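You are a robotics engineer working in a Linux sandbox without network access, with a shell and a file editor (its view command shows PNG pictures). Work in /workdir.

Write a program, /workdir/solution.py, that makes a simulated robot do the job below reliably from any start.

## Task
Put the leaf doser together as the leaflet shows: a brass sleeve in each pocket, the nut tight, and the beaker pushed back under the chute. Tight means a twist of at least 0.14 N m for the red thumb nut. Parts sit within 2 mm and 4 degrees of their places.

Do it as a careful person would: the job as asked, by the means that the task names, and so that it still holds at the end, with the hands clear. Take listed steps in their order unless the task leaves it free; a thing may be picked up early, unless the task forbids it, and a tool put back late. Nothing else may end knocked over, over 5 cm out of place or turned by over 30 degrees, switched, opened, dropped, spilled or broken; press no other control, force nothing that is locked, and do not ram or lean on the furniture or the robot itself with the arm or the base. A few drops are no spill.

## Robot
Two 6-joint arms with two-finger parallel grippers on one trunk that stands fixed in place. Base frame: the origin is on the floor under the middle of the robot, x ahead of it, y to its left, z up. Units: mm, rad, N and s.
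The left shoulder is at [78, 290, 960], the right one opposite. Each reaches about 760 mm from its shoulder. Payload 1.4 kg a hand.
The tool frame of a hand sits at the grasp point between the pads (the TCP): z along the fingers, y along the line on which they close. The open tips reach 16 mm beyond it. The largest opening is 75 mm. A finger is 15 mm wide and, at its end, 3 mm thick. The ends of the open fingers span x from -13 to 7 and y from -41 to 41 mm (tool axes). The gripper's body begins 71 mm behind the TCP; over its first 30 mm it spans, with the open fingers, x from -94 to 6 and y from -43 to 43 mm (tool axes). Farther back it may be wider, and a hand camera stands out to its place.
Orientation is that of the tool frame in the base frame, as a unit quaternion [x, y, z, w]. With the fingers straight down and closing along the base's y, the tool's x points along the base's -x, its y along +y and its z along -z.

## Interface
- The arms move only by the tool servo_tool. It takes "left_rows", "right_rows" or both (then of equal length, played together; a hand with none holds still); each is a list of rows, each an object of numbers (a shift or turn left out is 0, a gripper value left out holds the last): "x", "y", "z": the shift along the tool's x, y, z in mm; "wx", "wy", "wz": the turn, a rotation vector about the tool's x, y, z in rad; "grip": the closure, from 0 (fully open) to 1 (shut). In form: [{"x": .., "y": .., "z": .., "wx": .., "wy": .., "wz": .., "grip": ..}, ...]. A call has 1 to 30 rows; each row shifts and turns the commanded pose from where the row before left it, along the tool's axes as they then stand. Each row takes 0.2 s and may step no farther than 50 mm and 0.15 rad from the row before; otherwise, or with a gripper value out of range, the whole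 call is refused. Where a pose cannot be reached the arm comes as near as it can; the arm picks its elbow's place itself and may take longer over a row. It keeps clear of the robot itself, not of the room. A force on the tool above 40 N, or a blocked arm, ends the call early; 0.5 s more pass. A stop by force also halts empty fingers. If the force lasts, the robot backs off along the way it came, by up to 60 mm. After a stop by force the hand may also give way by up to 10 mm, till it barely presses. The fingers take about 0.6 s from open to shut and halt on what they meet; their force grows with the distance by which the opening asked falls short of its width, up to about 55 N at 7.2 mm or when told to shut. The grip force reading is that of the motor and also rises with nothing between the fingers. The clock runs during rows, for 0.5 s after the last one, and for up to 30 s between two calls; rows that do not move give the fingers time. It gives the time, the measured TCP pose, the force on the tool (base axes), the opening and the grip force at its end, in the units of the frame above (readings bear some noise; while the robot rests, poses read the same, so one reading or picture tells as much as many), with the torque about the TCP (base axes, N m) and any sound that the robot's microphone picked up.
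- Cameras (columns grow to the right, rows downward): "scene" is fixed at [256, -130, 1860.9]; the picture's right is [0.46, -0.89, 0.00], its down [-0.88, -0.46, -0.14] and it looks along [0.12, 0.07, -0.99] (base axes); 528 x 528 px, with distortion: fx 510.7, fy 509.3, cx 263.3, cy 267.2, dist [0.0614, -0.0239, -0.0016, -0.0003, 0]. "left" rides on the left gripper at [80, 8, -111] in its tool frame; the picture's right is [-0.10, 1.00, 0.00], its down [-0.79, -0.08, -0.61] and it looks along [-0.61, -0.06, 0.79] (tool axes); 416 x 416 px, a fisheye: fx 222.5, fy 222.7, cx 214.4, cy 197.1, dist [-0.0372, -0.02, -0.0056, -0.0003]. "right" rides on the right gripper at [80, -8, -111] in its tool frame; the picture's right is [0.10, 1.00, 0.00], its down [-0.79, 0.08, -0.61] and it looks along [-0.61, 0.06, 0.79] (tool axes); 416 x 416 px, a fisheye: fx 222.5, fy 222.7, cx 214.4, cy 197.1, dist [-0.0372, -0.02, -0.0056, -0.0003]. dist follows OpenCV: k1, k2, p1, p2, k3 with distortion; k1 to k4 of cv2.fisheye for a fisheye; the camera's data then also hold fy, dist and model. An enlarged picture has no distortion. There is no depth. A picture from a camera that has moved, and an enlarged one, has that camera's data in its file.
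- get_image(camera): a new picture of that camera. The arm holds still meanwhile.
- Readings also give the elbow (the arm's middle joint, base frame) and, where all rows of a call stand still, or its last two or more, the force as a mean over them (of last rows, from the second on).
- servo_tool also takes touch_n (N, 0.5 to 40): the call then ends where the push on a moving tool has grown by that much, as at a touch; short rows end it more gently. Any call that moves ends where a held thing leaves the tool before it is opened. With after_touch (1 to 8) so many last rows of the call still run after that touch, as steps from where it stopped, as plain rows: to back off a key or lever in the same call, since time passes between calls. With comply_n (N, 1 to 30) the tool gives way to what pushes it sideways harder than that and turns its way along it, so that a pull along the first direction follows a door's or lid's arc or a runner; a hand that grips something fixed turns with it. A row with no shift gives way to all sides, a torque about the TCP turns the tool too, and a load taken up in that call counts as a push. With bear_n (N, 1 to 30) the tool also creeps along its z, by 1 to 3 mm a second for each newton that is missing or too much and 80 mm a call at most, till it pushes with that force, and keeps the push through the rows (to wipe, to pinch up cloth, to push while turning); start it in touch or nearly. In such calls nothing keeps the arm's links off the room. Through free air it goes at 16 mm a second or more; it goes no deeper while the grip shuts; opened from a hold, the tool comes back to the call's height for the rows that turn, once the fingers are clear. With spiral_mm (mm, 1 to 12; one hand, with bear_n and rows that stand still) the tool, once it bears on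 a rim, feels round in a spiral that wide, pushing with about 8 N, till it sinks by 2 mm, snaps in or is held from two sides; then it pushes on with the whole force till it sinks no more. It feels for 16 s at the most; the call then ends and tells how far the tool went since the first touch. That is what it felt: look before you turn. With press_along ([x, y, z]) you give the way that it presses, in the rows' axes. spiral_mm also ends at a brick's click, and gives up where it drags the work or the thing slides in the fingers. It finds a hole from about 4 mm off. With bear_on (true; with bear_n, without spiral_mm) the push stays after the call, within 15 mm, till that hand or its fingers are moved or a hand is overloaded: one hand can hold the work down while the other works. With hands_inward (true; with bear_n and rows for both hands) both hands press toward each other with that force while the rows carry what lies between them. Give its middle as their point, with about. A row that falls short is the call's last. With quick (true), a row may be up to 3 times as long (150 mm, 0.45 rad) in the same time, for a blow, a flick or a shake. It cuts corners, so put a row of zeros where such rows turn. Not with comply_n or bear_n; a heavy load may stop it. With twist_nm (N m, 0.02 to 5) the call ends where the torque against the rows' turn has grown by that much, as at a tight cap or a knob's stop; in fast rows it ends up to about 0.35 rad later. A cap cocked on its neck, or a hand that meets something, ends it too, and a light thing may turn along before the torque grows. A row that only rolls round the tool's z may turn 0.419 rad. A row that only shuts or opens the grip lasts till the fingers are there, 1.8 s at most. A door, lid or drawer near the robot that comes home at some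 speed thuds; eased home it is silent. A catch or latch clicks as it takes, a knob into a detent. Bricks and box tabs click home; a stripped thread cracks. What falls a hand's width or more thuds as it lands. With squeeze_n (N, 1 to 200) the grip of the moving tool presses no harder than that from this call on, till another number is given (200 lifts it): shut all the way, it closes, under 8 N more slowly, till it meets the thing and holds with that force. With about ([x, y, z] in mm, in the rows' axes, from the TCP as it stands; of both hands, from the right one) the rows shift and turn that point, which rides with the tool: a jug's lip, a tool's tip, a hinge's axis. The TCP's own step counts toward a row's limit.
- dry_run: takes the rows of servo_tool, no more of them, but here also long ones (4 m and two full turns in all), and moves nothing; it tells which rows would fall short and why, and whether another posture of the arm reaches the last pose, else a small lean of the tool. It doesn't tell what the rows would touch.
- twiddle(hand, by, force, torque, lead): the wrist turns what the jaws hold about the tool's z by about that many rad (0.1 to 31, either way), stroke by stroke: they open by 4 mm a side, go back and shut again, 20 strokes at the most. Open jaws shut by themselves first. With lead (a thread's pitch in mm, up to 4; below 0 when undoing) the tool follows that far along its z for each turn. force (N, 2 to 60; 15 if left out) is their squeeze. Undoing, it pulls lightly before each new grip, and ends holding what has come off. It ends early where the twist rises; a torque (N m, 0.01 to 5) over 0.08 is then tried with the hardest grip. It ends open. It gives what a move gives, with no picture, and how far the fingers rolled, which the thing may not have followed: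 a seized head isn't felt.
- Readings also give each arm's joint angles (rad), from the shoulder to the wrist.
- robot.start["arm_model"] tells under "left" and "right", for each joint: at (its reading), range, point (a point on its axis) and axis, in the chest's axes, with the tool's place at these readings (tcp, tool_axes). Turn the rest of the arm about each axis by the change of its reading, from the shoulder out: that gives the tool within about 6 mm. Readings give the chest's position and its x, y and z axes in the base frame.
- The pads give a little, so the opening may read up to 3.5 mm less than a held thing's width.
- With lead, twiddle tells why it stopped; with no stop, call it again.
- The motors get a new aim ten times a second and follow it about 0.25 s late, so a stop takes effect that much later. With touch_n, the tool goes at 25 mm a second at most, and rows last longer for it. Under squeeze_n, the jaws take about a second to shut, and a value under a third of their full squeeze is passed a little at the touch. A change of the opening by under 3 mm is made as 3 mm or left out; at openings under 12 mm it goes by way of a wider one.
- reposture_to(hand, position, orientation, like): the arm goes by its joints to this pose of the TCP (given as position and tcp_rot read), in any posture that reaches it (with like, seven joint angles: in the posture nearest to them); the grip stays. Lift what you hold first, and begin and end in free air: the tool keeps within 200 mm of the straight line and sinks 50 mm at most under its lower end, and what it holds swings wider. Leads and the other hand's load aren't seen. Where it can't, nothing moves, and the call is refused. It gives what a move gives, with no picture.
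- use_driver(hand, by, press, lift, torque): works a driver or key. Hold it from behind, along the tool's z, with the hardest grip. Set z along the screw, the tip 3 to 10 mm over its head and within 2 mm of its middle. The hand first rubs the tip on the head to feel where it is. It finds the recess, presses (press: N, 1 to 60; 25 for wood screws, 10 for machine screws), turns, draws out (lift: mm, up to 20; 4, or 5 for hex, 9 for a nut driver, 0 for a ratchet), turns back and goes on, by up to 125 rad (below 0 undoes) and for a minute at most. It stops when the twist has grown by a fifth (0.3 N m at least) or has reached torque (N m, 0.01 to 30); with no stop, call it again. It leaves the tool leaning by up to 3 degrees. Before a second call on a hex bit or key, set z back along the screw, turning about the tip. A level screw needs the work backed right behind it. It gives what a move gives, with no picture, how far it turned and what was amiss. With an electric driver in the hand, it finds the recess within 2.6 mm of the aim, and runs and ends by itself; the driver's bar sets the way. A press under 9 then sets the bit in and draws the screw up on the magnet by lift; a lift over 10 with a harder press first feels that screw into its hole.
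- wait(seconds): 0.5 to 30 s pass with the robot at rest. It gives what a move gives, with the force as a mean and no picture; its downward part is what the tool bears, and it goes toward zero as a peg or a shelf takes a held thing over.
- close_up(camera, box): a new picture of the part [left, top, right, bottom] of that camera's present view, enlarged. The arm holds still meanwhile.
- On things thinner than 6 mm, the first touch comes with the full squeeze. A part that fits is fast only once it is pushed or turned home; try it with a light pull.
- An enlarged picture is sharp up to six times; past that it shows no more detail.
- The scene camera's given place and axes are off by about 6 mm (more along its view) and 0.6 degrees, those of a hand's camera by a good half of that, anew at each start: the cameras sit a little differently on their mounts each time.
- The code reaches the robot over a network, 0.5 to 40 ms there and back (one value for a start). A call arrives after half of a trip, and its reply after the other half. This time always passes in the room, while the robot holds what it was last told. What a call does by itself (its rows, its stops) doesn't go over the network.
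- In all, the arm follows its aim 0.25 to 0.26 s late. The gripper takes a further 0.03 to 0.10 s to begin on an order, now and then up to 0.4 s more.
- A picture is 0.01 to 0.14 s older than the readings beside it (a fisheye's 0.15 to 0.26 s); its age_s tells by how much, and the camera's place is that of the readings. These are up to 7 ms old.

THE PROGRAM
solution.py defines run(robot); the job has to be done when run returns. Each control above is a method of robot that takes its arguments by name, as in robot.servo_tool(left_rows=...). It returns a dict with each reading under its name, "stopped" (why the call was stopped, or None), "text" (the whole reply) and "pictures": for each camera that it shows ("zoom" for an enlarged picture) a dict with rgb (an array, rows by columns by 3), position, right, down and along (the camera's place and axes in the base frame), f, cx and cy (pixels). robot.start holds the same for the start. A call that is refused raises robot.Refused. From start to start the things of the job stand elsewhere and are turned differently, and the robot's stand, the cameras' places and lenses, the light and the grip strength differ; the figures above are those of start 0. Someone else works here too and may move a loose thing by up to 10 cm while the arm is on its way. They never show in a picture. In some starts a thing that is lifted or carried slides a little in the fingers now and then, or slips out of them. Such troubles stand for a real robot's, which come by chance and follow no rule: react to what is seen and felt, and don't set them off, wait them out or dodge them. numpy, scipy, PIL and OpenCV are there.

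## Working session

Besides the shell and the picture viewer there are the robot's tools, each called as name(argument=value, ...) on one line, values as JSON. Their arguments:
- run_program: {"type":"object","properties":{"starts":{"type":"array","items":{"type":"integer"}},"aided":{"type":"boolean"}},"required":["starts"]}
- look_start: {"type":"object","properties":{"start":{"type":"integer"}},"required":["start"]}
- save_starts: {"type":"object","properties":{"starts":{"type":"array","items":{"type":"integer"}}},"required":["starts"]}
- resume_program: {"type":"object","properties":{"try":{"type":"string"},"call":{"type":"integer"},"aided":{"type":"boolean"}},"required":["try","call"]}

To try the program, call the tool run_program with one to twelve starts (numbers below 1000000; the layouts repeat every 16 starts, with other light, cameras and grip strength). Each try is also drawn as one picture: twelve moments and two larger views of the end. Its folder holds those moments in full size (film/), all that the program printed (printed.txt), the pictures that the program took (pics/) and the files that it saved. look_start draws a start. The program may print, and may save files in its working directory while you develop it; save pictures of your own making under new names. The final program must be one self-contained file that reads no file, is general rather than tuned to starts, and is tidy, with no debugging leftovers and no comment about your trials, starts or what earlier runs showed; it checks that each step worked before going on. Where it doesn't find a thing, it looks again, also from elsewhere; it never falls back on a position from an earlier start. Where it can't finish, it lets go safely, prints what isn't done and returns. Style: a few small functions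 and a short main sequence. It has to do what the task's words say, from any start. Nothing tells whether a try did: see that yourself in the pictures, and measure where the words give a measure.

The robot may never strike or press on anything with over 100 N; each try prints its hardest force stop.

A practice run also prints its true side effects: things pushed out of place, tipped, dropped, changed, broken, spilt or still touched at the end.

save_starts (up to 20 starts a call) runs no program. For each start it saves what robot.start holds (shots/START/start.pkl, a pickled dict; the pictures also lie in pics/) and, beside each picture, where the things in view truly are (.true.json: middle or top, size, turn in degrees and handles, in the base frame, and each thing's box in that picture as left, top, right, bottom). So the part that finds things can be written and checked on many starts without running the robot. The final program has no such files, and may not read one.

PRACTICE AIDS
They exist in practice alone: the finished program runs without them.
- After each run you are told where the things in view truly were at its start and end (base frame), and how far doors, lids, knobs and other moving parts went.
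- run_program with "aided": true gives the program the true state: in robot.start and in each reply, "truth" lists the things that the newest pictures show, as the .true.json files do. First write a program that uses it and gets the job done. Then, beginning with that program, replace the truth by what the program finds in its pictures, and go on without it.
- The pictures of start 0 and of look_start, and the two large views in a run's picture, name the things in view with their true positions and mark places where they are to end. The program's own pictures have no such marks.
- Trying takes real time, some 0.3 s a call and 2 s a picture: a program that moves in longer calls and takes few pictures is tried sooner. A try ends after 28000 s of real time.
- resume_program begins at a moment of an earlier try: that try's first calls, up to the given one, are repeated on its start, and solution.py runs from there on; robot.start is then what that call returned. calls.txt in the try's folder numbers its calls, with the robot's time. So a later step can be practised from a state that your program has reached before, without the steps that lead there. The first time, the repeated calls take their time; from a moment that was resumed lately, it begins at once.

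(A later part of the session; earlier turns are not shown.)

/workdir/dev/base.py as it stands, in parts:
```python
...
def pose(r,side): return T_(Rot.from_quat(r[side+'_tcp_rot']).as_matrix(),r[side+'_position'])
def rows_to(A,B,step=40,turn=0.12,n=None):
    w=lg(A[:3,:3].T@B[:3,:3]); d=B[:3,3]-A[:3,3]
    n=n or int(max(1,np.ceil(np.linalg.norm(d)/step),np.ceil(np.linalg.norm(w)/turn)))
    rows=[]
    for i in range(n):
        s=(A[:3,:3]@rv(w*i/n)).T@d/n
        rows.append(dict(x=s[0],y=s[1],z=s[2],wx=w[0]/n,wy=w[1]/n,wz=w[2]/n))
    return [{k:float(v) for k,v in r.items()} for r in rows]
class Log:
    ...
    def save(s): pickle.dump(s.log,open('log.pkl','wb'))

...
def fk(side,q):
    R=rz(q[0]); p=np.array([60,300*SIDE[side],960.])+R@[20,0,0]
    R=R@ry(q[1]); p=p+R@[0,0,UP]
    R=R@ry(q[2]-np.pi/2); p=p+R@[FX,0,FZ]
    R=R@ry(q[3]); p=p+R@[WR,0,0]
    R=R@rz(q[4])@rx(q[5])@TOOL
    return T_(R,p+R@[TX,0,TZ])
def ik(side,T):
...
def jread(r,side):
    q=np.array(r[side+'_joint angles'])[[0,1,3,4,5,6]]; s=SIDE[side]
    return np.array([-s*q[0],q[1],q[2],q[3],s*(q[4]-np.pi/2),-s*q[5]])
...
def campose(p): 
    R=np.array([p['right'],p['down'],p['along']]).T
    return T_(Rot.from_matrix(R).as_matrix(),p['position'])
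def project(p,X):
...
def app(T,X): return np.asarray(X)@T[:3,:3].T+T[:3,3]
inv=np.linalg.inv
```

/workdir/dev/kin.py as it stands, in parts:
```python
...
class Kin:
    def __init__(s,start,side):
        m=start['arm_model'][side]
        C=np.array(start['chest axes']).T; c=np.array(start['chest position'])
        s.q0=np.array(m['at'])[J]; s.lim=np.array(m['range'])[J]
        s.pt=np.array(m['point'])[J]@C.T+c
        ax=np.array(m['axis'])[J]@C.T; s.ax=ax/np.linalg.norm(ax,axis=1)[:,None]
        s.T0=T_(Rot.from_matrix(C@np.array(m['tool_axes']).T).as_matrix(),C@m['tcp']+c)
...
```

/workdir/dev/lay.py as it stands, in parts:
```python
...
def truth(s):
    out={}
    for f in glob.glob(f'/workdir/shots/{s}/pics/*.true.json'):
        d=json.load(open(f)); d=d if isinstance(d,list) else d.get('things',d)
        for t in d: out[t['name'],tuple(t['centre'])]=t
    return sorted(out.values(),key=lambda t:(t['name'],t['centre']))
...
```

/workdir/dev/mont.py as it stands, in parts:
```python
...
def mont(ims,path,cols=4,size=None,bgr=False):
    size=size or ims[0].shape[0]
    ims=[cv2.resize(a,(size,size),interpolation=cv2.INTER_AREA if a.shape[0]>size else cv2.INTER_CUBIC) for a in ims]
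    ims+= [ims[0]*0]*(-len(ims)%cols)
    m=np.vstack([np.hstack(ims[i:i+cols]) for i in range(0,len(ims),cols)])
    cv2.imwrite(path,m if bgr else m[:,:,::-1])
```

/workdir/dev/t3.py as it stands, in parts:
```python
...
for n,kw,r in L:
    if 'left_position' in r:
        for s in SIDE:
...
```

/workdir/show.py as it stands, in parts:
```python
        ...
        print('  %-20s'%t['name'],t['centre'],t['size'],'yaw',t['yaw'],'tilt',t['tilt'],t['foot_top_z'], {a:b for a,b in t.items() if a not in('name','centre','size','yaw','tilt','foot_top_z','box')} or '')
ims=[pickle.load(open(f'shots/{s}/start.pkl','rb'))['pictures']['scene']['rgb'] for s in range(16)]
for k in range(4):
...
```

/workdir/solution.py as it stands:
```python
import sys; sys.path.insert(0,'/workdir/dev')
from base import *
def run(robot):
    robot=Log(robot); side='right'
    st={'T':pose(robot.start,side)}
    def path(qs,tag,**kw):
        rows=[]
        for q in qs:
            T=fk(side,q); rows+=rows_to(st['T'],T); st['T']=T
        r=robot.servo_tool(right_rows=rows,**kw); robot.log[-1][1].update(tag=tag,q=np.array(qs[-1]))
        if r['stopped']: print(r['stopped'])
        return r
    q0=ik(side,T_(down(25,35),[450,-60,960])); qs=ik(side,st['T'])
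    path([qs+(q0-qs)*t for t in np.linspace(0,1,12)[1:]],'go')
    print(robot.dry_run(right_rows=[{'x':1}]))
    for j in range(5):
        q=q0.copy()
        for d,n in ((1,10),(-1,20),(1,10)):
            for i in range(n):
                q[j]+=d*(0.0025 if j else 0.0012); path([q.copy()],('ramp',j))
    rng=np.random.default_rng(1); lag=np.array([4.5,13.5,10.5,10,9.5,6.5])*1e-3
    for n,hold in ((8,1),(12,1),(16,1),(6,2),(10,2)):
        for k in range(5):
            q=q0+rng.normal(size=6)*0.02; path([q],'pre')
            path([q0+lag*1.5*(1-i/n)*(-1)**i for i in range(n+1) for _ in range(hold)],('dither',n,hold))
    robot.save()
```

run_program(starts=[0,7])

```text
start 0: the program ran to its end; ended at 256 s after 252 calls; force stops 0; side effects: none; picture: runs/008_start0/film.png
truly, at the start (base frame, mm): copper chute middle [358.0, 109.0, 759.0], turned 41.0 degrees; dosing wheel middle [484.0, 178.0, 761.0], turned -101.0 degrees; brass dosing sleeve middle [378.0, 206.0, 755.0], turned -168.0 degrees; brass dosing sleeve middle [419.0, 281.0, 755.0], turned 20.0 degrees; brass dosing sleeve middle [553.0, 381.0, 745.0], turned -97.0 degrees; brass dosing sleeve middle [455.0, 366.0, 745.0], turned -5.0 degrees; brass dosing sleeve middle [603.0, 239.0, 749.0], turned 157.0 degrees; wheel cover middle [497.0, -182.0, 754.0], turned -98.0 degrees; steel hopper middle [530.0, -333.0, 797.0], turned -66.0 degrees; hopper lid middle [400.0, -335.0, 754.0], turned -176.0 degrees; catch beaker middle [371.0, -210.0, 761.0], turned -90.0 degrees; red thumb nut middle [375.0, -135.0, 756.0], turned -90.0 degrees; doser stand middle [455.0, -10.0, 824.0], turned -90.0 degrees; doser board middle [465.0, -10.0, 745.0], turned -90.0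 degrees
truly, at the end (base frame, mm): copper chute middle [358.0, 109.0, 759.0], turned 41.0 degrees; dosing wheel middle [484.0, 178.0, 761.0], turned -101.0 degrees; brass dosing sleeve middle [378.0, 206.0, 755.0], turned -168.0 degrees; brass dosing sleeve middle [419.0, 281.0, 755.0], turned 20.0 degrees; brass dosing sleeve middle [553.0, 381.0, 745.0], turned -97.0 degrees; brass dosing sleeve middle [455.0, 366.0, 745.0], turned -5.0 degrees; brass dosing sleeve middle [603.0, 239.0, 749.0], turned 157.0 degrees; wheel cover middle [497.0, -182.0, 754.0], turned -98.0 degrees; steel hopper middle [530.0, -333.0, 797.0], turned -66.0 degrees; hopper lid middle [400.0, -335.0, 754.0], turned -176.0 degrees; catch beaker middle [371.0, -210.0, 761.0], turned -90.0 degrees; red thumb nut middle [375.0, -135.0, 756.0], turned -90.0 degrees; doser stand middle [455.0, -10.0, 824.0], turned -90.0 degrees; doser board middle [465.0, -10.0, 745.0], turned -90.0 degrees; leaf doser leaflet middle [810.0, 41.0, 863.0], turned -71.0 degrees
{'stopped': None, 'text': 'every row is in reach', 'every row is in reach': '', 'pictures': {}}

start 7: the program ran to its end; ended at 256 s after 252 calls; force stops 0; side effects: none; picture: runs/008_start7/film.png
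truly, at the start (base frame, mm): copper chute middle [350.0, 50.0, 744.0], turned 82.0 degrees; dosing wheel middle [550.0, 140.0, 761.0], turned -90.0 degrees; brass dosing sleeve middle [355.0, 161.0, 745.0], turned 86.0 degrees; brass dosing sleeve middle [431.0, 339.0, 745.0], turned -62.0 degrees; brass dosing sleeve middle [445.0, 221.0, 755.0], turned -135.0 degrees; brass dosing sleeve middle [522.0, 277.0, 755.0], turned -38.0 degrees; brass dosing sleeve middle [629.0, 241.0, 755.0], turned 156.0 degrees; wheel cover middle [595.0, -227.0, 754.0], turned 176.0 degrees; steel hopper middle [616.0, -377.0, 797.0], turned -61.0 degrees; hopper lid middle [410.0, -380.0, 754.0], turned -111.0 degrees; catch beaker middle [407.0, -276.0, 761.0], turned -31.0 degrees; red thumb nut middle [351.0, -154.0, 745.0], turned 86.0 degrees; doser stand middle [505.0, -60.0, 824.0], turned -90.0 degrees; doser board middle [515.0, -60.0, 745.0], turned -90.0 degrees
truly, at the end (base frame, mm): copper chute middle [350.0, 50.0, 744.0], turned 82.0 degrees; dosing wheel middle [550.0, 140.0, 761.0], turned -90.0 degrees; brass dosing sleeve middle [355.0, 161.0, 745.0], turned 86.0 degrees; brass dosing sleeve middle [431.0, 339.0, 745.0], turned -62.0 degrees; brass dosing sleeve middle [445.0, 221.0, 755.0], turned -135.0 degrees; brass dosing sleeve middle [522.0, 277.0, 755.0], turned -38.0 degrees; brass dosing sleeve middle [629.0, 241.0, 755.0], turned 156.0 degrees; wheel cover middle [595.0, -227.0, 754.0], turned 176.0 degrees; steel hopper middle [616.0, -377.0, 797.0], turned -61.0 degrees; hopper lid middle [410.0, -380.0, 754.0], turned -111.0 degrees; catch beaker middle [407.0, -276.0, 761.0], turned -31.0 degrees; red thumb nut middle [351.0, -154.0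, 745.0], turned 86.0 degrees; doser stand middle [505.0, -60.0, 824.0], turned -90.0 degrees; doser board middle [515.0, -60.0, 745.0], turned -90.0 degrees; leaf doser leaflet middle [838.0, -55.0, 863.0], turned -92.0 degrees
{'stopped': None, 'text': 'every row is in reach', 'every row is in reach': '', 'pictures': {}}
```

```bash
cd /workdir && cat > dev/fr1.py <<'E'
import sys; sys.path.insert(0,'dev')
from base import *
np.set_printoptions(precision=1,linewidth=220)
side='right'
for s in (0,7):
    L=pickle.load(open(f'runs/008_start{s}/log.pkl','rb')); L=[x for x in L if x[0]=='servo_tool']
    q0=L[0][1]['q']; print('q0',q0)
    for j in range(5):
        R=[(k['q'],ik(side,pose(r,side)),jread(r,side)) for n,k,r in L if k['tag']==('ramp',j)]
        print(j,'read',' '.join('%.0f'%((c[j]-q0[j])*1000) for a,b,c in R)); print('   lag',' '.join('%.0f'%((a[j]-c[j])*1000) for a,b,c in R))
    for n,k,r in L:
        if k['tag'][0]=='dither' and s==0: print(k['tag'][1:],(jread(r,side)-q0)*1000,np.array(r['right_position'])-fk(side,q0)[:3,3],r['right_contact_force'])
E
python3 dev/fr1.py
```

```text
q0 [ 0.6  0.3  1.6  0.6 -0.1  0.1]
0 read 3 3 5 5 5 5 5 5 7 7 7 7 7 5 5 3 3 3 3 3 3 2 3 0 0 -2 -2 -4 -7 -7 -7 -7 -7 -5 -5 -5 -4 -4 -2 0
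   lag -2 -1 -2 -0 1 2 3 4 4 5 4 2 1 2 1 2 0 -1 -2 -3 -4 -5 -7 -5 -6 -5 -7 -6 -4 -5 -4 -3 -2 -2 -1 -0 0 1 1 -0
1 read -6 -6 -4 -4 -4 -2 8 8 8 14 12 12 12 12 12 12 12 12 12 12 10 10 10 10 8 3 3 3 1 -13 -11 -11 -11 -11 -11 -11 -11 -9 -9 -9
   lag 8 11 11 14 16 17 9 12 14 11 10 8 5 3 0 -2 -5 -7 -10 -12 -13 -15 -18 -20 -21 -18 -21 -23 -24 -12 -12 -9 -7 -4 -2 1 3 4 6 9
2 read 3 3 3 10 10 10 13 20 22 22 22 22 22 22 20 13 13 13 10 1 1 1 -0 -4 -7 -9 -13 -20 -18 -20 -21 -20 -20 -20 -20 -14 -13 -7 -7 -4
   lag -0 2 5 0 3 5 5 0 1 3 1 -2 -4 -7 -7 -3 -5 -8 -7 -1 -3 -6 -7 -6 -5 -6 -4 0 -4 -5 -1 0 3 5 8 4 6 2 5 4
3 read 2 2 2 7 7 7 7 11 11 11 11 11 12 12 12 9 9 9 9 9 4 4 4 0 0 0 0 -12 -12 -12 -12 -12 -12 -12 -12 -10 -10 -10 -10 -2
   lag 0 3 5 3 5 8 10 9 11 14 11 9 5 3 0 1 -2 -4 -7 -9 -7 -9 -12 -10 -13 -15 -18 -8 -11 -13 -11 -8 -6 -3 -1 -0 2 5 7 2
4 read 1 1 3 3 6 6 6 8 8 10 10 10 10 12 10 10 10 10 8 8 8 5 5 5 -6 -6 -6 -6 -18 -16 -18 -15 -16 -16 -16 -16 -8 -8 -9 -9
   lag 2 4 5 7 7 9 12 12 15 15 13 10 8 3 3 0 -2 -5 -5 -8 -10 -10 -12 -15 -6 -9 -11 -14 -4 -9 -4 -5 -1 1 4 6 1 3 7 9
(8, 1) [ 0.2  7.1 -2.3  0.4  0.6  1.3] [ 0.4  0.2 -2.5] [0.5, 0.5, 0.1]
(8, 1) [ 2.2  7.1  5.7  0.4 -2.4  1.3] [-1.6 -0.5 -4.6] [1.3, 1.1, -0.1]
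(8, 1) [ 2.2  5.1  0.7  4.4 -2.4  1.3] [-1.  -0.4 -2.8] [0.9, 0.4, 0.9]
(8, 1) [-1.8  5.1 -0.3  4.4  2.6  1.3] [-0.2 -0.9 -2.2] [0.3, 0.6, 0.3]
(8, 1) [-1.8  1.1 -2.3  4.4  0.6 -0.7] [-0.  -0.9 -0.2] [1.1, 0.7, 0.4]
(12, 1) [ 3.2  7.1 -2.3  2.4 -2.4  1.3] [-0.6  0.9 -2.5] [0.3, 0.8, 0.7]
(12, 1) [-1.8 10.1 -4.3  0.4 -1.4 -0.7] [ 0.9 -0.1 -3.5] [1.0, 0.8, 0.7]
(12, 1) [ 2.2  3.1 -0.3  2.4 -2.4  3.3] [-0.7  0.6 -1.2] [-3.6, -3.2, -1.5]
(12, 1) [ 2.2  3.1 -0.3  5.4 -1.4  3.3] [-1.2  0.5 -1.2] [-0.3, -0.6, 0.2]
(12, 1) [ 5.2  5.1 -0.3  4.4 -4.4  1.3] [-1.4  1.5 -2. ] [0.1, 0.2, 0.1]
(16, 1) [ 2.2  7.1 -6.3  5.4 -2.4  3.3] [-0.3  1.  -1.2] [0.4, 0.4, -0.8]
(16, 1) [ 3.2  7.1 -4.3  7.4 -2.4  3.3] [-1.2  1.2 -1.5] [-0.5, 0.4, 0.0]
(16, 1) [ 3.2  7.1 -7.3  7.4 -2.4  4.3] [-0.3  1.4 -0.9] [-1.7, -1.8, -0.8]
(16, 1) [ 3.2  3.1 -9.3  7.4 -4.4  4.3] [-0.5  1.8  1. ] [-0.2, 0.4, 0.5]
(16, 1) [ 5.2  8.1 -9.3 11.4 -6.4  3.3] [-1.1  1.7 -1.1] [-1.0, -1.4, -0.7]
(6, 2) [ 7.2  7.1 -4.3  2.4 -8.4  4.3] [-0.8  2.1 -2. ] [0.5, 0.8, -0.1]
(6, 2) [  7.2   7.1 -16.3   9.4  -8.4   6.3] [0.1 3.  1.7] [0.2, -0.2, -0.7]
(6, 2) [  7.2  10.1 -16.3  12.4  -8.4   4.3] [-0.   2.1  0. ] [1.4, 0.9, 0.2]
(6, 2) [  3.2  12.1 -16.3   4.4  -6.4   3.3] [2.5 2.5 0.7] [2.1, 0.6, 0.4]
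(6, 2) [  3.2  10.1 -11.3   5.4  -2.4   1.3] [ 0.4  2.  -1.2] [0.1, 0.5, -0.1]
(10, 2) [ 7.2  7.1 -9.3  9.4 -6.4  6.3] [-0.7  2.1 -0.3] [1.1, 0.5, 0.6]
(10, 2) [ 5.2  7.1 -6.3  5.4 -4.4  4.3] [-1.1  1.9 -1.8] [-0.6, 0.6, -0.3]
(10, 2) [ 5.2 10.1 -9.3 11.4 -6.4  4.3] [-1.1  1.7 -2.2] [0.5, 0.7, -0.2]
(10, 2) [  7.2   7.1 -11.3   7.4  -6.4   3.3] [-0.3  2.2  0.2] [-0.2, -0.6, -0.1]
(10, 2) [ 5.2  3.1 -0.3  5.4 -4.4  6.3] [-2.3  1.1 -2. ] [-3.2, -2.6, -1.5]
q0 [ 0.6  0.3  1.6  0.6 -0.1  0.1]
0 read 3 5 5 5 5 5 5 7 7 7 7 7 5 5 3 3 3 3 3 3 2 0 -4 -4 -4 -5 -5 -5 -9 -9 -9 -9 -9 -9 -7 -7 -7 -4 -5 -4
   lag -2 -3 -2 -0 1 2 3 2 4 5 4 2 3 2 3 2 0 -1 -2 -3 -3 -3 0 -1 -2 -2 -4 -5 -2 -3 -2 -1 0 2 1 2 3 1 4 4
1 read -6 -6 -6 -6 0 3 7 8 10 10 10 10 10 10 10 10 10 10 10 8 8 8 8 7 7 0 -2 -2 -2 -14 -13 -14 -13 -13 -13 -13 -13 -13 -13 -9
   lag 8 11 13 16 12 12 10 12 12 15 12 10 7 5 2 -0 -3 -5 -8 -8 -11 -13 -16 -17 -20 -15 -16 -18 -21 -11 -10 -6 -5 -2 0 3 5 8 10 9
2 read 1 1 1 6 10 10 12 15 20 20 20 20 20 20 19 17 12 12 5 3 3 1 -0 -0 -9 -9 -9 -9 -16 -16 -16 -16 -16 -16 -14 -14 -13 -13 -13 -6
   lag 2 4 7 4 3 5 6 5 3 5 3 0 -2 -5 -6 -7 -4 -7 -2 -3 -5 -6 -7 -10 -3 -6 -8 -11 -6 -9 -6 -4 -1 1 2 4 6 8 11 6
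3 read 4 2 2 2 4 9 9 9 9 21 19 19 19 19 19 19 7 7 7 7 7 -2 -2 -2 -2 -9 -9 -9 -9 -10 -10 -12 -10 -10 -10 -12 -10 -7 -9 -9
   lag -2 3 5 8 8 6 8 11 13 4 3 1 -2 -4 -7 -9 0 -2 -5 -7 -10 -3 -6 -8 -11 -6 -9 -11 -14 -15 -13 -8 -8 -5 -3 2 2 2 6 9
4 read -1 -2 3 5 8 8 8 15 15 15 15 15 15 17 10 12 10 8 10 10 10 8 8 -4 -6 -6 -6 -6 -15 -15 -15 -15 -15 -15 -15 -15 -11 -13 -6 -6
   lag 4 7 5 5 5 7 10 5 8 10 8 5 3 -2 3 -2 -2 -3 -7 -10 -12 -13 -15 -6 -6 -9 -11 -14 -7 -10 -7 -5 -2 0 3 5 4 8 4 6
```

```bash
cd /workdir && python3 - <<'E'
import sys; sys.path.insert(0,'dev')
from base import *
for s in range(16):
    r=pickle.load(open(f'shots/{s}/start.pkl','rb')); p=r['pictures']['scene']
    c=np.array([[x,y,735] for x in (280,790) for y in (-480,540)]); u=project(p,app(inv(campose(p)),c))
    print(s,p['position'],p['along'],'f',p['f'],'corners',u.round().astype(int).tolist(),'chest',r['chest position'],r['left_position'],r['right_position'])
print(repr(p['along'].tolist()),p.keys())
E
```

```text
0 [ 256.  -130.  1860.9] [ 0.12  0.07 -0.99] f 510.7 corners [[414, 407], [3, 191], [513, 201], [116, 5]] chest [-0.2, 0.0, 959.9] [302.4, 148.2, 1013.5] [259.0, -84.0, 1013.7]
1 [  61.1 -361.6 2132.1] [ 0.26  0.23 -0.94] f 691.0 corners [[385, 480], [30, 169], [534, 293], [186, 31]] chest [-0.1, -0.1, 960.0] [322.0, 315.7, 1013.3] [270.3, -32.4, 1013.8]
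2 [ 274.2  -95.3 1867.2] [ 0.09  0.16 -0.98] f 495.7 corners [[360, 518], [130, 131], [557, 390], [309, 33]] chest [-0.0, -0.2, 960.1] [279.7, 322.1, 1012.9] [397.0, -303.7, 884.5]
3 [ 344.6  -65.6 1848.7] [ 0.14  0.01 -0.99] f 465.6 corners [[440, 374], [1, 344], [444, 164], [31, 136]] chest [0.1, -0.0, 960.1] [303.5, 144.5, 1014.0] [281.9, -435.4, 1011.1]
4 [ 214.6 -105.3 1879.7] [ 0.14  0.11 -0.98] f 435.6 corners [[397, 424], [95, 180], [512, 267], [215, 50]] chest [-0.1, -0.1, 959.9] [268.4, 292.4, 1012.2] [400.4, -304.0, 884.6]
5 [  37.4  -64.8 2193. ] [ 0.31  0.08 -0.95] f 549.0 corners [[442, 396], [69, 304], [468, 220], [128, 145]] chest [-0.2, -0.0, 959.9] [256.6, 468.6, 1010.8] [265.9, -458.0, 1010.6]
6 [ 225.  -485.6 1680.4] [ 0.24  0.47 -0.85] f 478.9 corners [[291, 546], [106, 156], [521, 407], [274, 98]] chest [-0.1, -0.1, 960.0] [223.5, 506.0, 1011.9] [264.8, -74.9, 1013.0]
7 [  98.1   62.  2157.7] [ 0.26 -0.06 -0.96] f 686.7 corners [[495, 312], [10, 426], [425, 100], [-21, 194]] chest [-0.0, 0.1, 960.0] [289.8, 172.2, 1013.1] [264.1, -67.8, 1013.2]
8 [  21.2  695.  1433.6] [ 0.45 -0.63 -0.64] f 705.5 corners [[527, 179], [134, 662], [295, 105], [-167, 407]] chest [-0.1, 0.1, 959.8] [279.6, 187.4, 1032.8] [261.3, -87.2, 1013.9]
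9 [ 193.5   96.2 1873.4] [ 0.2  -0.16 -0.97] f 476.7 corners [[423, 222], [76, 493], [297, 83], [-39, 309]] chest [0.1, -0.1, 960.0] [244.6, 486.5, 1011.9] [279.5, -441.9, 1009.3]
10 [  27.7  -80.4 2182.9] [ 0.35  0.11 -0.93] f 551.6 corners [[445, 431], [70, 319], [476, 252], [139, 164]] chest [0.1, 0.2, 960.1] [251.8, 472.5, 1012.1] [271.8, -451.4, 1010.2]
11 [ 272.8  135.9 1876.1] [ 0.18 -0.08 -0.98] f 539.5 corners [[522, 250], [78, 462], [409, 56], [-9, 237]] chest [0.1, 0.0, 959.9] [306.6, 247.4, 1012.3] [398.7, -296.9, 885.2]
12 [ 286.1 -153.7 1871.4] [ 0.19  0.18 -0.96] f 456.7 corners [[368, 498], [69, 210], [501, 331], [205, 89]] chest [-0.1, 0.0, 960.0] [334.0, 276.4, 1013.5] [391.6, -297.5, 885.7]
13 [ 264.1  -86.2 1882.2] [ 0.12  0.1  -0.99] f 449.4 corners [[392, 438], [86, 176], [516, 279], [214, 41]] chest [0.2, -0.2, 959.8] [216.1, 507.9, 1010.8] [297.3, -408.6, 1011.4]
14 [ 163.4 -143.1 1812.6] [ 0.2   0.09 -0.98] f 478.0 corners [[427, 392], [20, 204], [504, 191], [123, 32]] chest [0.1, 0.1, 960.0] [274.8, 188.3, 1012.6] [267.5, -64.2, 1013.2]
15 [ 233.7  577.9 1664.1] [ 0.21 -0.59 -0.78] f 593.5 corners [[400, 173], [238, 695], [194, 125], [-97, 550]] chest [-0.1, -0.2, 960.1] [257.7, 463.9, 1010.7] [299.8, -145.8, 1012.7]
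[0.2079, -0.586, -0.7832] dict_keys(['position', 'right', 'down', 'along', 'f', 'cx', 'cy', 'fy', 'dist', 'model', 'age_s', 'rgb'])
```

save_starts(starts=[17,18,24,26,27,33,40,42])

```text
shots/17: start.pkl, pics/000_scene.true.json, pics/000_right.true.json, pics/000_left.true.json
shots/18: start.pkl, pics/000_scene.true.json, pics/000_right.true.json, pics/000_left.true.json
shots/24: start.pkl, pics/000_scene.true.json, pics/000_right.true.json, pics/000_left.true.json
shots/26: start.pkl, pics/000_scene.true.json, pics/000_right.true.json, pics/000_left.true.json
shots/27: start.pkl, pics/000_scene.true.json, pics/000_right.true.json, pics/000_left.true.json
shots/33: start.pkl, pics/000_scene.true.json, pics/000_right.true.json, pics/000_left.true.json
shots/40: start.pkl, pics/000_scene.true.json, pics/000_right.true.json, pics/000_left.true.json
shots/42: start.pkl, pics/000_scene.true.json, pics/000_right.true.json, pics/000_left.true.json
```

```bash
cd /workdir && python3 - <<'E'
import sys; sys.path.insert(0,'dev')
from base import *; from lay import *; from mont import *
ims=[]
for s in (1,17,33,2,18,8,24,40,10,26,42,11,27):
    r=pickle.load(open(f'shots/{s}/start.pkl','rb')); p=r['pictures']['scene']
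    print(s,p['position'],p['f'],' '.join('%s(%d,%d,%d%s)'%(SH.get(t['name'],t['name'])[:3],*t['centre'],(' T%d Y%d'%(t['tilt'],t['yaw']) if t['tilt'] else '')) for t in truth(s) if t['tilt'] or 'cover' in t['name']))
    if s in(17,18,24,26,27,40): ims.append(p['rgb'])
mont(ims,'pics/a.png',3,528)
E
```

```text
1 [  61.1 -361.6 2132.1] 691.0 sle(311,253,744 T90 Y-95) bea(330,-176,757 T20 Y128) lid(382,-326,753 T16 Y100) hop(478,-370,765 T78 Y109) cov(497,-132,754)
17 [ 157.1 -180.6 1869.6] 460.9 sle(311,253,744 T90 Y-95) bea(330,-176,757 T20 Y128) lid(382,-326,753 T16 Y100) hop(478,-370,765 T78 Y109) cov(497,-132,754)
33 [ 115.9  187.2 1870.4] 473.4 sle(311,253,744 T90 Y-95) bea(330,-176,757 T20 Y128) lid(382,-326,753 T16 Y100) hop(478,-370,765 T78 Y109) cov(497,-132,754)
2 [ 274.2  -95.3 1867.2] 495.7 sle(434,484,744 T90 Y178) bea(334,-92,758 T26 Y52) lid(336,-261,752 T14 Y-132) hop(533,-324,762 T72 Y9) cov(540,-109,754)
18 [ 240.2 -265.8 1816.8] 521.3 sle(434,484,744 T90 Y178) bea(334,-92,758 T26 Y52) lid(336,-261,752 T14 Y-132) hop(533,-324,762 T72 Y9) cov(540,-109,754)
8 [  21.2  695.  1433.6] 705.5 sle(311,136,744 T90 Y-92) sle(428,329,745 T90 Y-2) lid(341,-407,754 T17 Y64) cov(540,-251,754)
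24 [  65.3 -351.8 2211.2] 611.6 sle(311,136,744 T90 Y-92) sle(428,329,745 T90 Y-2) lid(341,-407,754 T17 Y64) cov(540,-251,754)
40 [ 270.6 -267.8 1876.1] 409.0 sle(311,136,744 T90 Y-92) sle(428,329,745 T90 Y-2) lid(341,-407,754 T17 Y64) cov(540,-251,754)
10 [  27.7  -80.4 2182.9] 551.6 nut(764,-361,745 T90 Y-82) cov(647,-232,754)
26 [ 316.  -162.4 1898.8] 497.3 nut(764,-360,745 T90 Y-82) cov(647,-231,754)
42 [ 178.2 -316.5 2197. ] 682.2 nut(764,-361,745 T90 Y-82) cov(647,-232,754)
11 [ 272.8  135.9 1876.1] 539.5 sle(454,433,744 T90 Y175) sle(664,416,745 T90 Y124) lid(385,-254,752 T14 Y-116) hop(689,-297,762 T72 Y-102) cov(568,-131,754)
27 [ 149.4  -35.1 1822. ] 427.2 sle(454,433,744 T90 Y175) sle(664,416,745 T90 Y124) lid(385,-254,752 T14 Y-116) hop(689,-297,762 T72 Y-102) cov(568,-131,754)
```

View /workdir/pics/a.png

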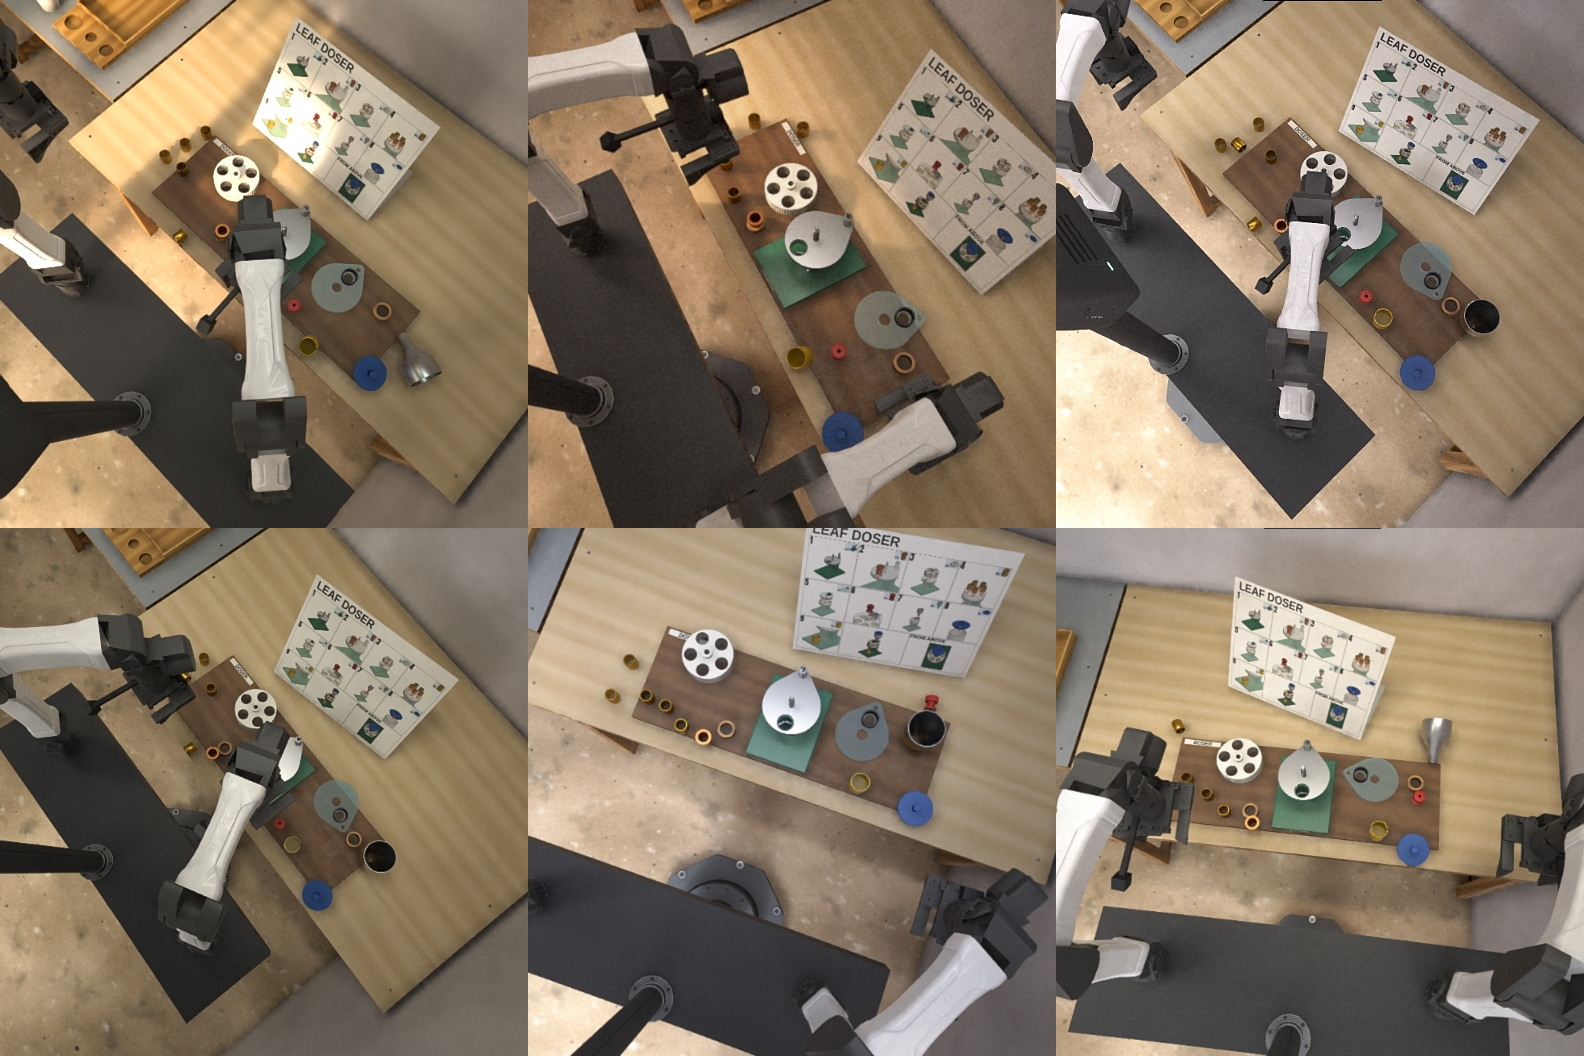

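```bash
mkdir -p /workdir/src && cd /workdir && cat > src/a_geometry.py <<'E'
"""Puts the leaf doser together.

Things are found by fitting their outlines to pictures, grasps are planned
against a model of the bench, and the hand cameras guide every fit.
Lengths are in mm, angles in rad, poses are 4 x 4 matrices in the base frame.
"""
import cv2
import numpy as np
from numpy.linalg import inv, norm
from scipy.spatial import ConvexHull
from scipy.spatial.transform import Rotation

X, Y, Z = 0, 1, 2
TURN = 2 * np.pi


class Trouble(Exception):
    """A step did not work."""


# ---------------------------------------------------------------- geometry

def shift(x=0, y=0, z=0):
    T = np.tile(np.eye(4), np.broadcast(x, y, z).shape + (1, 1))
    T[..., X, 3], T[..., Y, 3], T[..., Z, 3] = x, y, z
    return T


def spin(axis, angle):
    i, j = (axis + 1) % 3, (axis + 2) % 3
    T = np.tile(np.eye(4), np.shape(angle) + (1, 1))
    T[..., i, i] = T[..., j, j] = np.cos(angle)
    T[..., i, j], T[..., j, i] = -np.sin(angle), np.sin(angle)
    return T


def step(six):
    """The pose made of a shift and a rotation vector."""
    T = shift(*six[:3])
    T[:3, :3] = Rotation.from_rotvec(six[3:]).as_matrix()
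    return T


def between(A, B):
    """The step from pose A to pose B, in the axes of A."""
    T = inv(A) @ B
    return np.r_[T[:3, 3], Rotation.from_matrix(T[:3, :3]).as_rotvec()]


def carry(T, points):
    return np.atleast_2d(points) @ np.swapaxes(T[..., :3, :3], -1, -2) + T[..., None, :3, 3]


def angles(count):
    return np.arange(count) * TURN / count


def tilt(T):
    return np.arccos(np.clip(T[Z, Z], -1, 1))


def swing(a, b):
    """The smallest rotation that turns direction a into direction b."""
    axis = np.cross(a, b)
    return step(np.r_[0, 0, 0, axis * np.arctan2(norm(axis), np.dot(a, b)) / (norm(axis) + 1e-12)])


def spread(*sigmas):
    return np.diag(np.square(sigmas, dtype=float))


# -------------------------------------------------------------- kinematics

SIDES = {'left': 1, 'right': -1}
LIMITS = np.array([[-2.58, -1.535, 0.4, -1.535, -1.535, -2.059], [2.58, 2.059, 3.054, 1.535, 1.535, 2.059]])
AXES = (Z, Y, Y, Y, Z, X)
UPPER, FORE, CRANK, WRIST = 264., 245., 60., 74.1
TOOL = spin(Y, TURN / 4) @ shift(44, 0, 166.3)


def links(side, q):
    """The frames of the six joints and of the tool."""
    offsets = (shift(60, 300 * side, 960), shift(20), shift(z=UPPER) @ spin(Y, -TURN / 4),
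               shift(FORE, 0, CRANK), shift(WRIST), np.eye(4))
    frames = [np.eye(4)]
    for offset, axis, angle in zip(offsets, AXES, np.moveaxis(q, -1, 0)):
        frames.append(frames[-1] @ offset @ spin(axis, angle))
    return frames[1:] + [frames[-1] @ TOOL]


def solve(side, T):
    """The joint angles for tool poses; NaN where the arm is too short."""
    W = shift(-60, -300 * side, -960) @ T @ inv(TOOL)
    q0 = np.arctan2(W[..., Y, 3], W[..., X, 3])
    W = spin(Z, -q0) @ W
    bend = np.arctan2(-W[..., Z, X], W[..., X, X])
    out, up = W[..., X, 3] - 20 - WRIST * np.cos(bend), W[..., Z, 3] + WRIST * np.sin(bend)
    fore = np.hypot(FORE, CRANK)
    cosine = (out ** 2 + up ** 2 - UPPER ** 2 - fore ** 2) / (2 * UPPER * fore)
    elbow = np.arccos(np.where(abs(cosine) < 1, cosine, np.nan))
    q1 = np.arctan2(out, up) - np.arctan2(fore * np.sin(elbow), UPPER + fore * cosine)
    q2 = elbow + np.arctan2(CRANK, FORE)
    return np.stack([q0, q1, q2, bend - q1 - q2 + TURN / 4, np.arcsin(np.clip(W[..., Y, X], -1, 1)),
                     np.arctan2(-W[..., Y, Z], W[..., Y, Y])], -1)


def slack(q):
    """How far the joints are from their limits."""
    return np.nan_to_num(np.minimum(q - LIMITS[0], LIMITS[1] - q), nan=-1).min(-1)


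def weight_torques(side, q):
    """About what the arm's own weight puts on each joint, in N m."""
    frames = links(side, q)
    at = [frame[..., :3, 3] for frame in frames]
    masses = ((1, 1.3, (at[1] + at[2]) / 2), (2, 1.0, (at[2] + at[3]) / 2), (3, 0.45, (at[3] + at[4]) / 2),
              (5, 1.0, (at[4] + at[6]) / 2))
    return np.stack([sum(mass * (np.cross(centre - at[j], (0, 0, -9.81e-3)) * frames[j][..., :3, axis]).sum(-1)
                         for link, mass, centre in masses if link >= j) for j, axis in enumerate(AXES)], -1)
E
cat > src/b_shapes.py <<'E'
# ------------------------------------------------------------------ shapes

class Shape:
    """A rigid thing of turned walls and convex blocks: what shows of it, what it hides, how near it is."""

    def __init__(self, spacing=1.5):
        self.spacing = spacing
        self.points, self.tangents = np.zeros((0, 3)), np.zeros((0, 3))
        self.walls, self.holes, self.blocks, self.solids = [], [], [], []

    def curve(self, points, tangents):
        self.points, self.tangents = np.vstack([self.points, points]), np.vstack([self.tangents, tangents])
        return self

    def ring(self, r, z, at=(0, 0), arc=(0, TURN)):
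        a = np.linspace(*arc, int(r * (arc[1] - arc[0]) / self.spacing) + 6, endpoint=False)
        return self.curve(np.c_[at[X] + r * np.cos(a), at[Y] + r * np.sin(a), 0 * a + z],
                          np.c_[-np.sin(a), np.cos(a), 0 * a])

    def line(self, *corners):
        for a, b in zip(corners, corners[1:]):
            self.curve(*self.straight(np.array(a, float), np.array(b, float)))
        return self

    def straight(self, a, b):
        count = int(norm(b - a) / self.spacing) + 1
        return a + np.outer((np.arange(count) + .5) / count, b - a), np.tile((b - a) / norm(b - a), (count, 1))

    def lathe(self, profile, at=(0, 0), smooth=()):
        """A turned body from its closed (r, z) profile; the corners listed as smooth show no edge."""
        self.walls += [(*at, *a, *b) for a, b in zip(profile, profile[1:] + profile[:1]) if a[0] or b[0]]
        for i, (r, z) in enumerate(profile):
            if r and i not in smooth:
                self.ring(r, z, at)
        return self.solid(profile, at)

    def solid(self, profile, at=(0, 0)):
        corners = np.array(profile + [(-r, z) for r, z in profile[::-1]])
        low, size = corners[:, 1].min(), np.ptp(corners, axis=0) + 20
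        inside = np.zeros((int(size[1] * 2), int(size[0] * 2)), np.uint8)
        for half in np.split(corners, 2):
            cv2.fillPoly(inside, [np.round((half + (size[0] // 2, 10 - low)) * 2).astype(np.int32)], 1)
        depth, gap = (cv2.distanceTransform(mask, cv2.DIST_L2, 0) / 2 for mask in (inside, 1 - inside))
        self.solids.append((np.array([*at, low - 10]), (gap - depth)[:, int(size[0] // 2) * 2:]))
        return self

    def bore(self, profile, at):
        self.holes.append((*at, *profile[-1]))
        self.holes.append((*at, *profile[0]))
        self.walls += [(*at, *a, *b) for a, b in zip(profile, profile[1:])]
        for r, z in profile:
            self.ring(r, z, at)
        return self

    def block(self, corners):
        self.blocks.append(np.unique(ConvexHull(corners).equations.round(6), axis=0))
        return self

    def box(self, xs, ys, zs, T=np.eye(4), posts=False):
        outline = [(xs[0], ys[0]), (xs[1], ys[0]), (xs[1], ys[1]), (xs[0], ys[1]), (xs[0], ys[0])]
        low, high = (carry(T, [(*corner, z) for corner in outline]) for z in zs)
        for corners in list(zip(low, high))[:4] if posts else [high]:
            self.line(*corners)
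        return self.block(np.vstack([low, high]))

    def plate(self, r, zs):
        """A disc drawn out to an ear, with edges at the given heights."""
        a = np.arccos((r - 14) / PIN)
        c, s = np.cos(a), np.sin(a)
        for z in zs:
            self.ring(r, z, arc=(a, TURN - a)).ring(14, z, (PIN, 0), (-a, a))
            for side in (1, -1):
                self.line((r * c, side * r * s, z), (PIN + 14 * c, side * 14 * s, z))
        low, high = zs[0], zs[-1]
        self.walls += [(0, 0, r, low, r, high), (0, 0, 0, high, r, high), (0, 0, 0, low, r, low)]
        self.solid([(0, low), (r, low), (r, high), (0, high)])
        ear = ((r - 8, 30), (PIN + 14 * c, 14 * s), (PIN + 14, 4))
        return self.block([(x, side * y, z) for x, y in ear for side in (1, -1) for z in (low, high)])

    def edges(self, eye):
        """Points and tangents of the edges and of the silhouette as seen from the eye."""
        found = [(self.points, self.tangents)]
        for x, y, r0, z0, r1, z1 in self.walls:
            if abs(z1 - z0) > 1.4:
                cosine = (r0 + (r1 - r0) * (eye[Z] - z0) / (z1 - z0)) / (np.hypot(eye[X] - x, eye[Y] - y) + 1e-9)
                for a in (np.arccos(cosine), -np.arccos(cosine)) if abs(cosine) < 1 else ():
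                    a += np.arctan2(eye[Y] - y, eye[X] - x)
                    found.append(self.straight(*(np.array([x + r * np.cos(a), y + r * np.sin(a), z])
                                                 for r, z in ((r0, z0), (r1, z1)))))
        return (np.vstack(column) for column in zip(*found))

    @np.errstate(all='ignore')
    def hides(self, points, eye):
        rays = (eye - points) / norm(eye - points, axis=1, keepdims=True)
        hidden = np.zeros(len(points), bool)
        for x, y, r0, z0, r1, z1 in self.walls:
            flat = points[:, :2] - (x, y)
            if z0 == z1:
                t = (z0 - points[:, Z]) / rays[:, Z]
                hit = flat + t[:, None] * rays[:, :2]
                r = np.hypot(*hit.T)
                face = (t > 0.3) & (r > min(r0, r1)) & (r < max(r0, r1))
                for hx, hy, hr, hz in self.holes:
                    face &= hz != z0 or np.hypot(*(hit + (x - hx, y - hy)).T) > hr
                hidden |= face
                continue
            slope = (r1 - r0) / (z1 - z0)
            r, rate = r0 + slope * (points[:, Z] - z0), slope * rays[:, Z]
            a, b = (rays[:, :2] ** 2).sum(1) - rate ** 2, (flat * rays[:, :2]).sum(1) - r * rate
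            root = np.sqrt(b * b - a * ((flat ** 2).sum(1) - r * r))
            for t in ((root - b) / a, (-root - b) / a):
                z = points[:, Z] + t * rays[:, Z]
                hidden |= (t > 0.3) & (z > min(z0, z1)) & (z < max(z0, z1))
        for planes in self.blocks:
            rate = rays @ planes[:, :3].T + 1e-12
            t = -(points @ planes[:, :3].T + planes[:, 3]) / rate
            hidden |= np.where(rate > 0, t, 1e9).min(1) > np.where(rate < 0, t, 0).max(1).clip(0) + 0.3
        return hidden

    def distance(self, points):
        nearest = np.full(points.shape[:-1], 1e3)
        for origin, grid in self.solids:
            r, z = np.hypot(points[..., X] - origin[X], points[..., Y] - origin[Y]), points[..., Z] - origin[Z]
            i, j = (2 * z).round().clip(0, len(grid) - 1), (2 * r).round().clip(0, grid.shape[1] - 1)
            beyond = np.hypot(z - i / 2, r - j / 2)
            nearest = np.minimum(nearest, grid[i.astype(int), j.astype(int)] + (beyond - 0.4).clip(0) * 0.9)
        for planes in self.blocks:
            nearest = np.minimum(nearest, (points @ planes[:, :3].T + planes[:, 3]).max(-1))
        return nearest


# Measures of the doser, from the point where its spindle's axis meets the board.
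PIN, PITCH_CIRCLE, BASE_TOP, DECK_TOP, BOARD, BOARD_TOP = 73, 40, 11.6, 112, 10, 740
BOARD_X, BOARD_Y = (-122.5, 117.5), (-360, 360)
POCKETS = spin(Z, angles(5)) @ shift(PITCH_CIRCLE)


def make_stand():
    stand = Shape(2).plate(63, (100, 107, DECK_TOP))
    stand.bore([(18.6, DECK_TOP), (18.6, 107), (14.8, 107), (14.8, 100)], (-PITCH_CIRCLE, 0))
    stand.lathe([(0, DECK_TOP), (6, DECK_TOP), (6, 153.5), (4.7, 155), (3.8, 155), (3.8, 165.5), (2.9, 167), (0, 167)],
                smooth=(2, 4, 5))
    stand.lathe([(0, DECK_TOP), (9, DECK_TOP), (9, 142.4), (5, 142.4), (5, 155), (2, 160), (0, 160)], (PIN, 0), (4,))
    stand.box((-114.8, 89.8), (-74.8, 74.8), (0, BASE_TOP)).box((30.4, 65.6), (-17, 17), (BASE_TOP, 100), posts=True)
    for a in (-.87, 0, .87):
        stand.box((22.5, 26.5), (-10.5, 10.5), (BASE_TOP, 23.5), shift(-PITCH_CIRCLE) @ spin(Z, a))
    return stand


def make_board():
    board = Shape(6).box(BOARD_X, BOARD_Y, (-BOARD, 0))
    board.spacing = 2
    board.lathe([(15.2, 0), (20, 0), (20, 16), (15.2, 16)], (-77.5, 135))
    return board.lathe([(16.5, 0), (22, 0), (22, 20), (16.5, 20)], (47.5, -290))


def make_wheel():
    wheel = Shape().lathe([(6.45, 0), (59.7, 0), (59.7, 30), (12, 30), (12, 41), (11, 42), (6.45, 42)], smooth=(4,))
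    for pocket in POCKETS:
        wheel.bore([(15.45, 30), (15.45, 0)], pocket[:2, 3])
    return wheel


def make_cover():
    cover = Shape().plate(62, (0, 12)).bore([(12.5, 12), (12.5, 0)], (0, 0)).bore([(5.6, 12), (5.6, 0)], (PIN, 0))
    return cover.lathe([(16.6, 12), (20, 12), (20, 28), (16.6, 28)], (PITCH_CIRCLE, 0))


STAND, BOARD_SHAPE = make_stand(), make_board()
SHAPES = {
    'chute': Shape(1).lathe([(9.3, 0), (11.3, 0), (14.2, 8), (14.2, 34), (18, 34), (18, 39), (12.3, 39), (12.3, 8)],
                            smooth=(2, 7)),
    'wheel': make_wheel(),
    'sleeve': Shape(1).lathe([(12.3, 0), (14, 0), (14.9, 2.5), (14.9, 27.5), (14, 30), (12.3, 30)], smooth=(2, 3)),
    'cover': make_cover(),
    'nut': Shape(1).lathe([(4, 0), (15, 0), (15, 3), (8.8, 3), (8.8, 19), (15.2, 19), (15.2, 31), (4, 32)]),
    'hopper': Shape(2).lathe([(12.5, 0), (14.4, 0), (15.7, 3), (15.7, 36.5), (40, 73), (40, 115), (38.4, 115),
                              (38.4, 73.5), (12.5, 37)], smooth=(2, 3, 4, 7, 8)),
    'lid': Shape().lathe([(0, 0), (34, 0), (37, 7.7), (41, 7.7), (41, 10), (40.3, 12), (9, 12), (9, 26.5), (7.5, 28),
                          (0, 28)], smooth=(4, 7)),
    'beaker': Shape(1).lathe([(0, 0), (21.5, 0), (21.5, 42), (19.9, 42), (19.9, 2), (0, 2)]),
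}
E
cat > dev/build.sh <<'E'
#!/bin/bash
# usage: build.sh [extra dev file]  -> solution.py ; always also dev/sol.py
cd /workdir
python3 - "$@" <<'P'
import glob,sys
src='\n\n\n'.join(open(f).read().strip('\n') for f in sorted(glob.glob('src/[a-z]_*.py')))+'\n'
open('dev/sol.py','w').write(src)
if len(sys.argv)>1:
    open('solution.py','w').write(src+''.join('\n\n'+open(f).read() for f in sys.argv[1:] if f!='final'))
P
E
chmod +x dev/build.sh
cat > dev/x_survey.py <<'E'
import sys, pickle; sys.path.insert(0,'/workdir/dev')
import base as B
def run(robot):
    robot=B.Log(robot); cmd={s:B.pose(robot.start,s) for s in SIDES}
    mount={s:inv(cmd[s])@B.campose(robot.start['pictures'][s]) for s in SIDES}
    def path(P,grip=None):
        rows={}
        for s in SIDES:
            rows[s+'_rows']=[]
            for T in P[s]: rows[s+'_rows']+=B.rows_to(cmd[s],T,n=1); cmd[s]=T
            if grip is not None: rows[s+'_rows'][0]['grip']=grip
        r=robot.servo_tool(**rows)
        if r['stopped']: print(r['stopped'])
    def joint(Q,n): path({s:links(SIDES[s],np.linspace(solve(SIDES[s],cmd[s]),Q[s],n+1)[1:])[-1] for s in SIDES})
    joint({s:np.array([0.2*SIDES[s],-.3,1.7,1.2,0,0]) for s in SIDES},20)
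    for g in (0,.6,1):
        path({s:[cmd[s]]*6 for s in SIDES},g)
        for s in SIDES:
            p=robot.start['pictures'][s]; u=B.project(p,B.app(inv(mount[s]),[0,0,0]))[0]; h=78 if g==0 else 45
            robot.close_up(camera=s,box=[int(u[0]-h),int(u[1]-h),int(u[0]+h),int(u[1]+h)]); robot.log[-1][1].update(tag='finger',mount=mount[s],grip=g)
    joint({s:np.array([1.8*SIDES[s],-.4,1.9,1.3,0,0]) for s in SIDES},20)
    p=robot.get_image(camera='scene')['pictures']['scene']
    robot.close_up(camera='scene',box=[0,0,528,528]); robot.log[-1][1]['tag']='all'
    g=np.array([[x,y,745] for x in range(280,801,20) for y in range(-500,561,20)]); u=B.project(p,B.app(inv(B.campose(p)),g))
    side=int(300*p['f']/norm(p['position']-[500,0,740])); u=u[(u>0).all(1)&(u<528).all(1)]; lo=u.min(0)
    for c in np.unique(((u-lo)//(side-6)).astype(int),axis=0):
        a=np.clip(lo+c*(side-6)-3,0,528-side).astype(int)
        robot.close_up(camera='scene',box=[int(a[0]),int(a[1]),int(a[0]+side),int(a[1]+side)]); robot.log[-1][1]['tag']='tile'
    robot.save()
E
dev/build.sh dev/x_survey.py; cd dev; python3 - <<'E'
from sol import *
import base as B
q=np.array([.3,.2,1.4,.8,.3,-.4]); print(abs(links(1,q)[-1]-B.fk('left',q)).max(), solve(1,links(1,q)[-1]), weight_torques(1,q))
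for q in ([.2,-.3,1.7,1.2,0,0],[1.8,-.4,1.9,1.3,0,0]): print(links(1,np.array(q))[-1].round(2))
print(SHAPES['sleeve'].distance(np.array([[0,0,15.],[13.5,0,15],[20,0,15],[50,0,15],[13,0,35],[13,0,-30]])))
E
```

```text
1.1102230246251565e-16 [ 0.3  0.2  1.4  0.8  0.3 -0.4] [ 0.    7.31  5.72  1.   -0.12  0.01]
[[  -0.84   -0.2     0.51  314.27]
 [  -0.17    0.98    0.1   351.54]
 [  -0.52    0.     -0.86 1084.3 ]
 [   0.      0.      0.      1.  ]]
[[   0.21   -0.97   -0.08   15.38]
 [  -0.92   -0.23    0.33  491.27]
 [  -0.33    0.     -0.94 1039.09]
 [   0.      0.      0.      1.  ]]
[12.5  -1.5   5.   32.14  5.   27.64]
```

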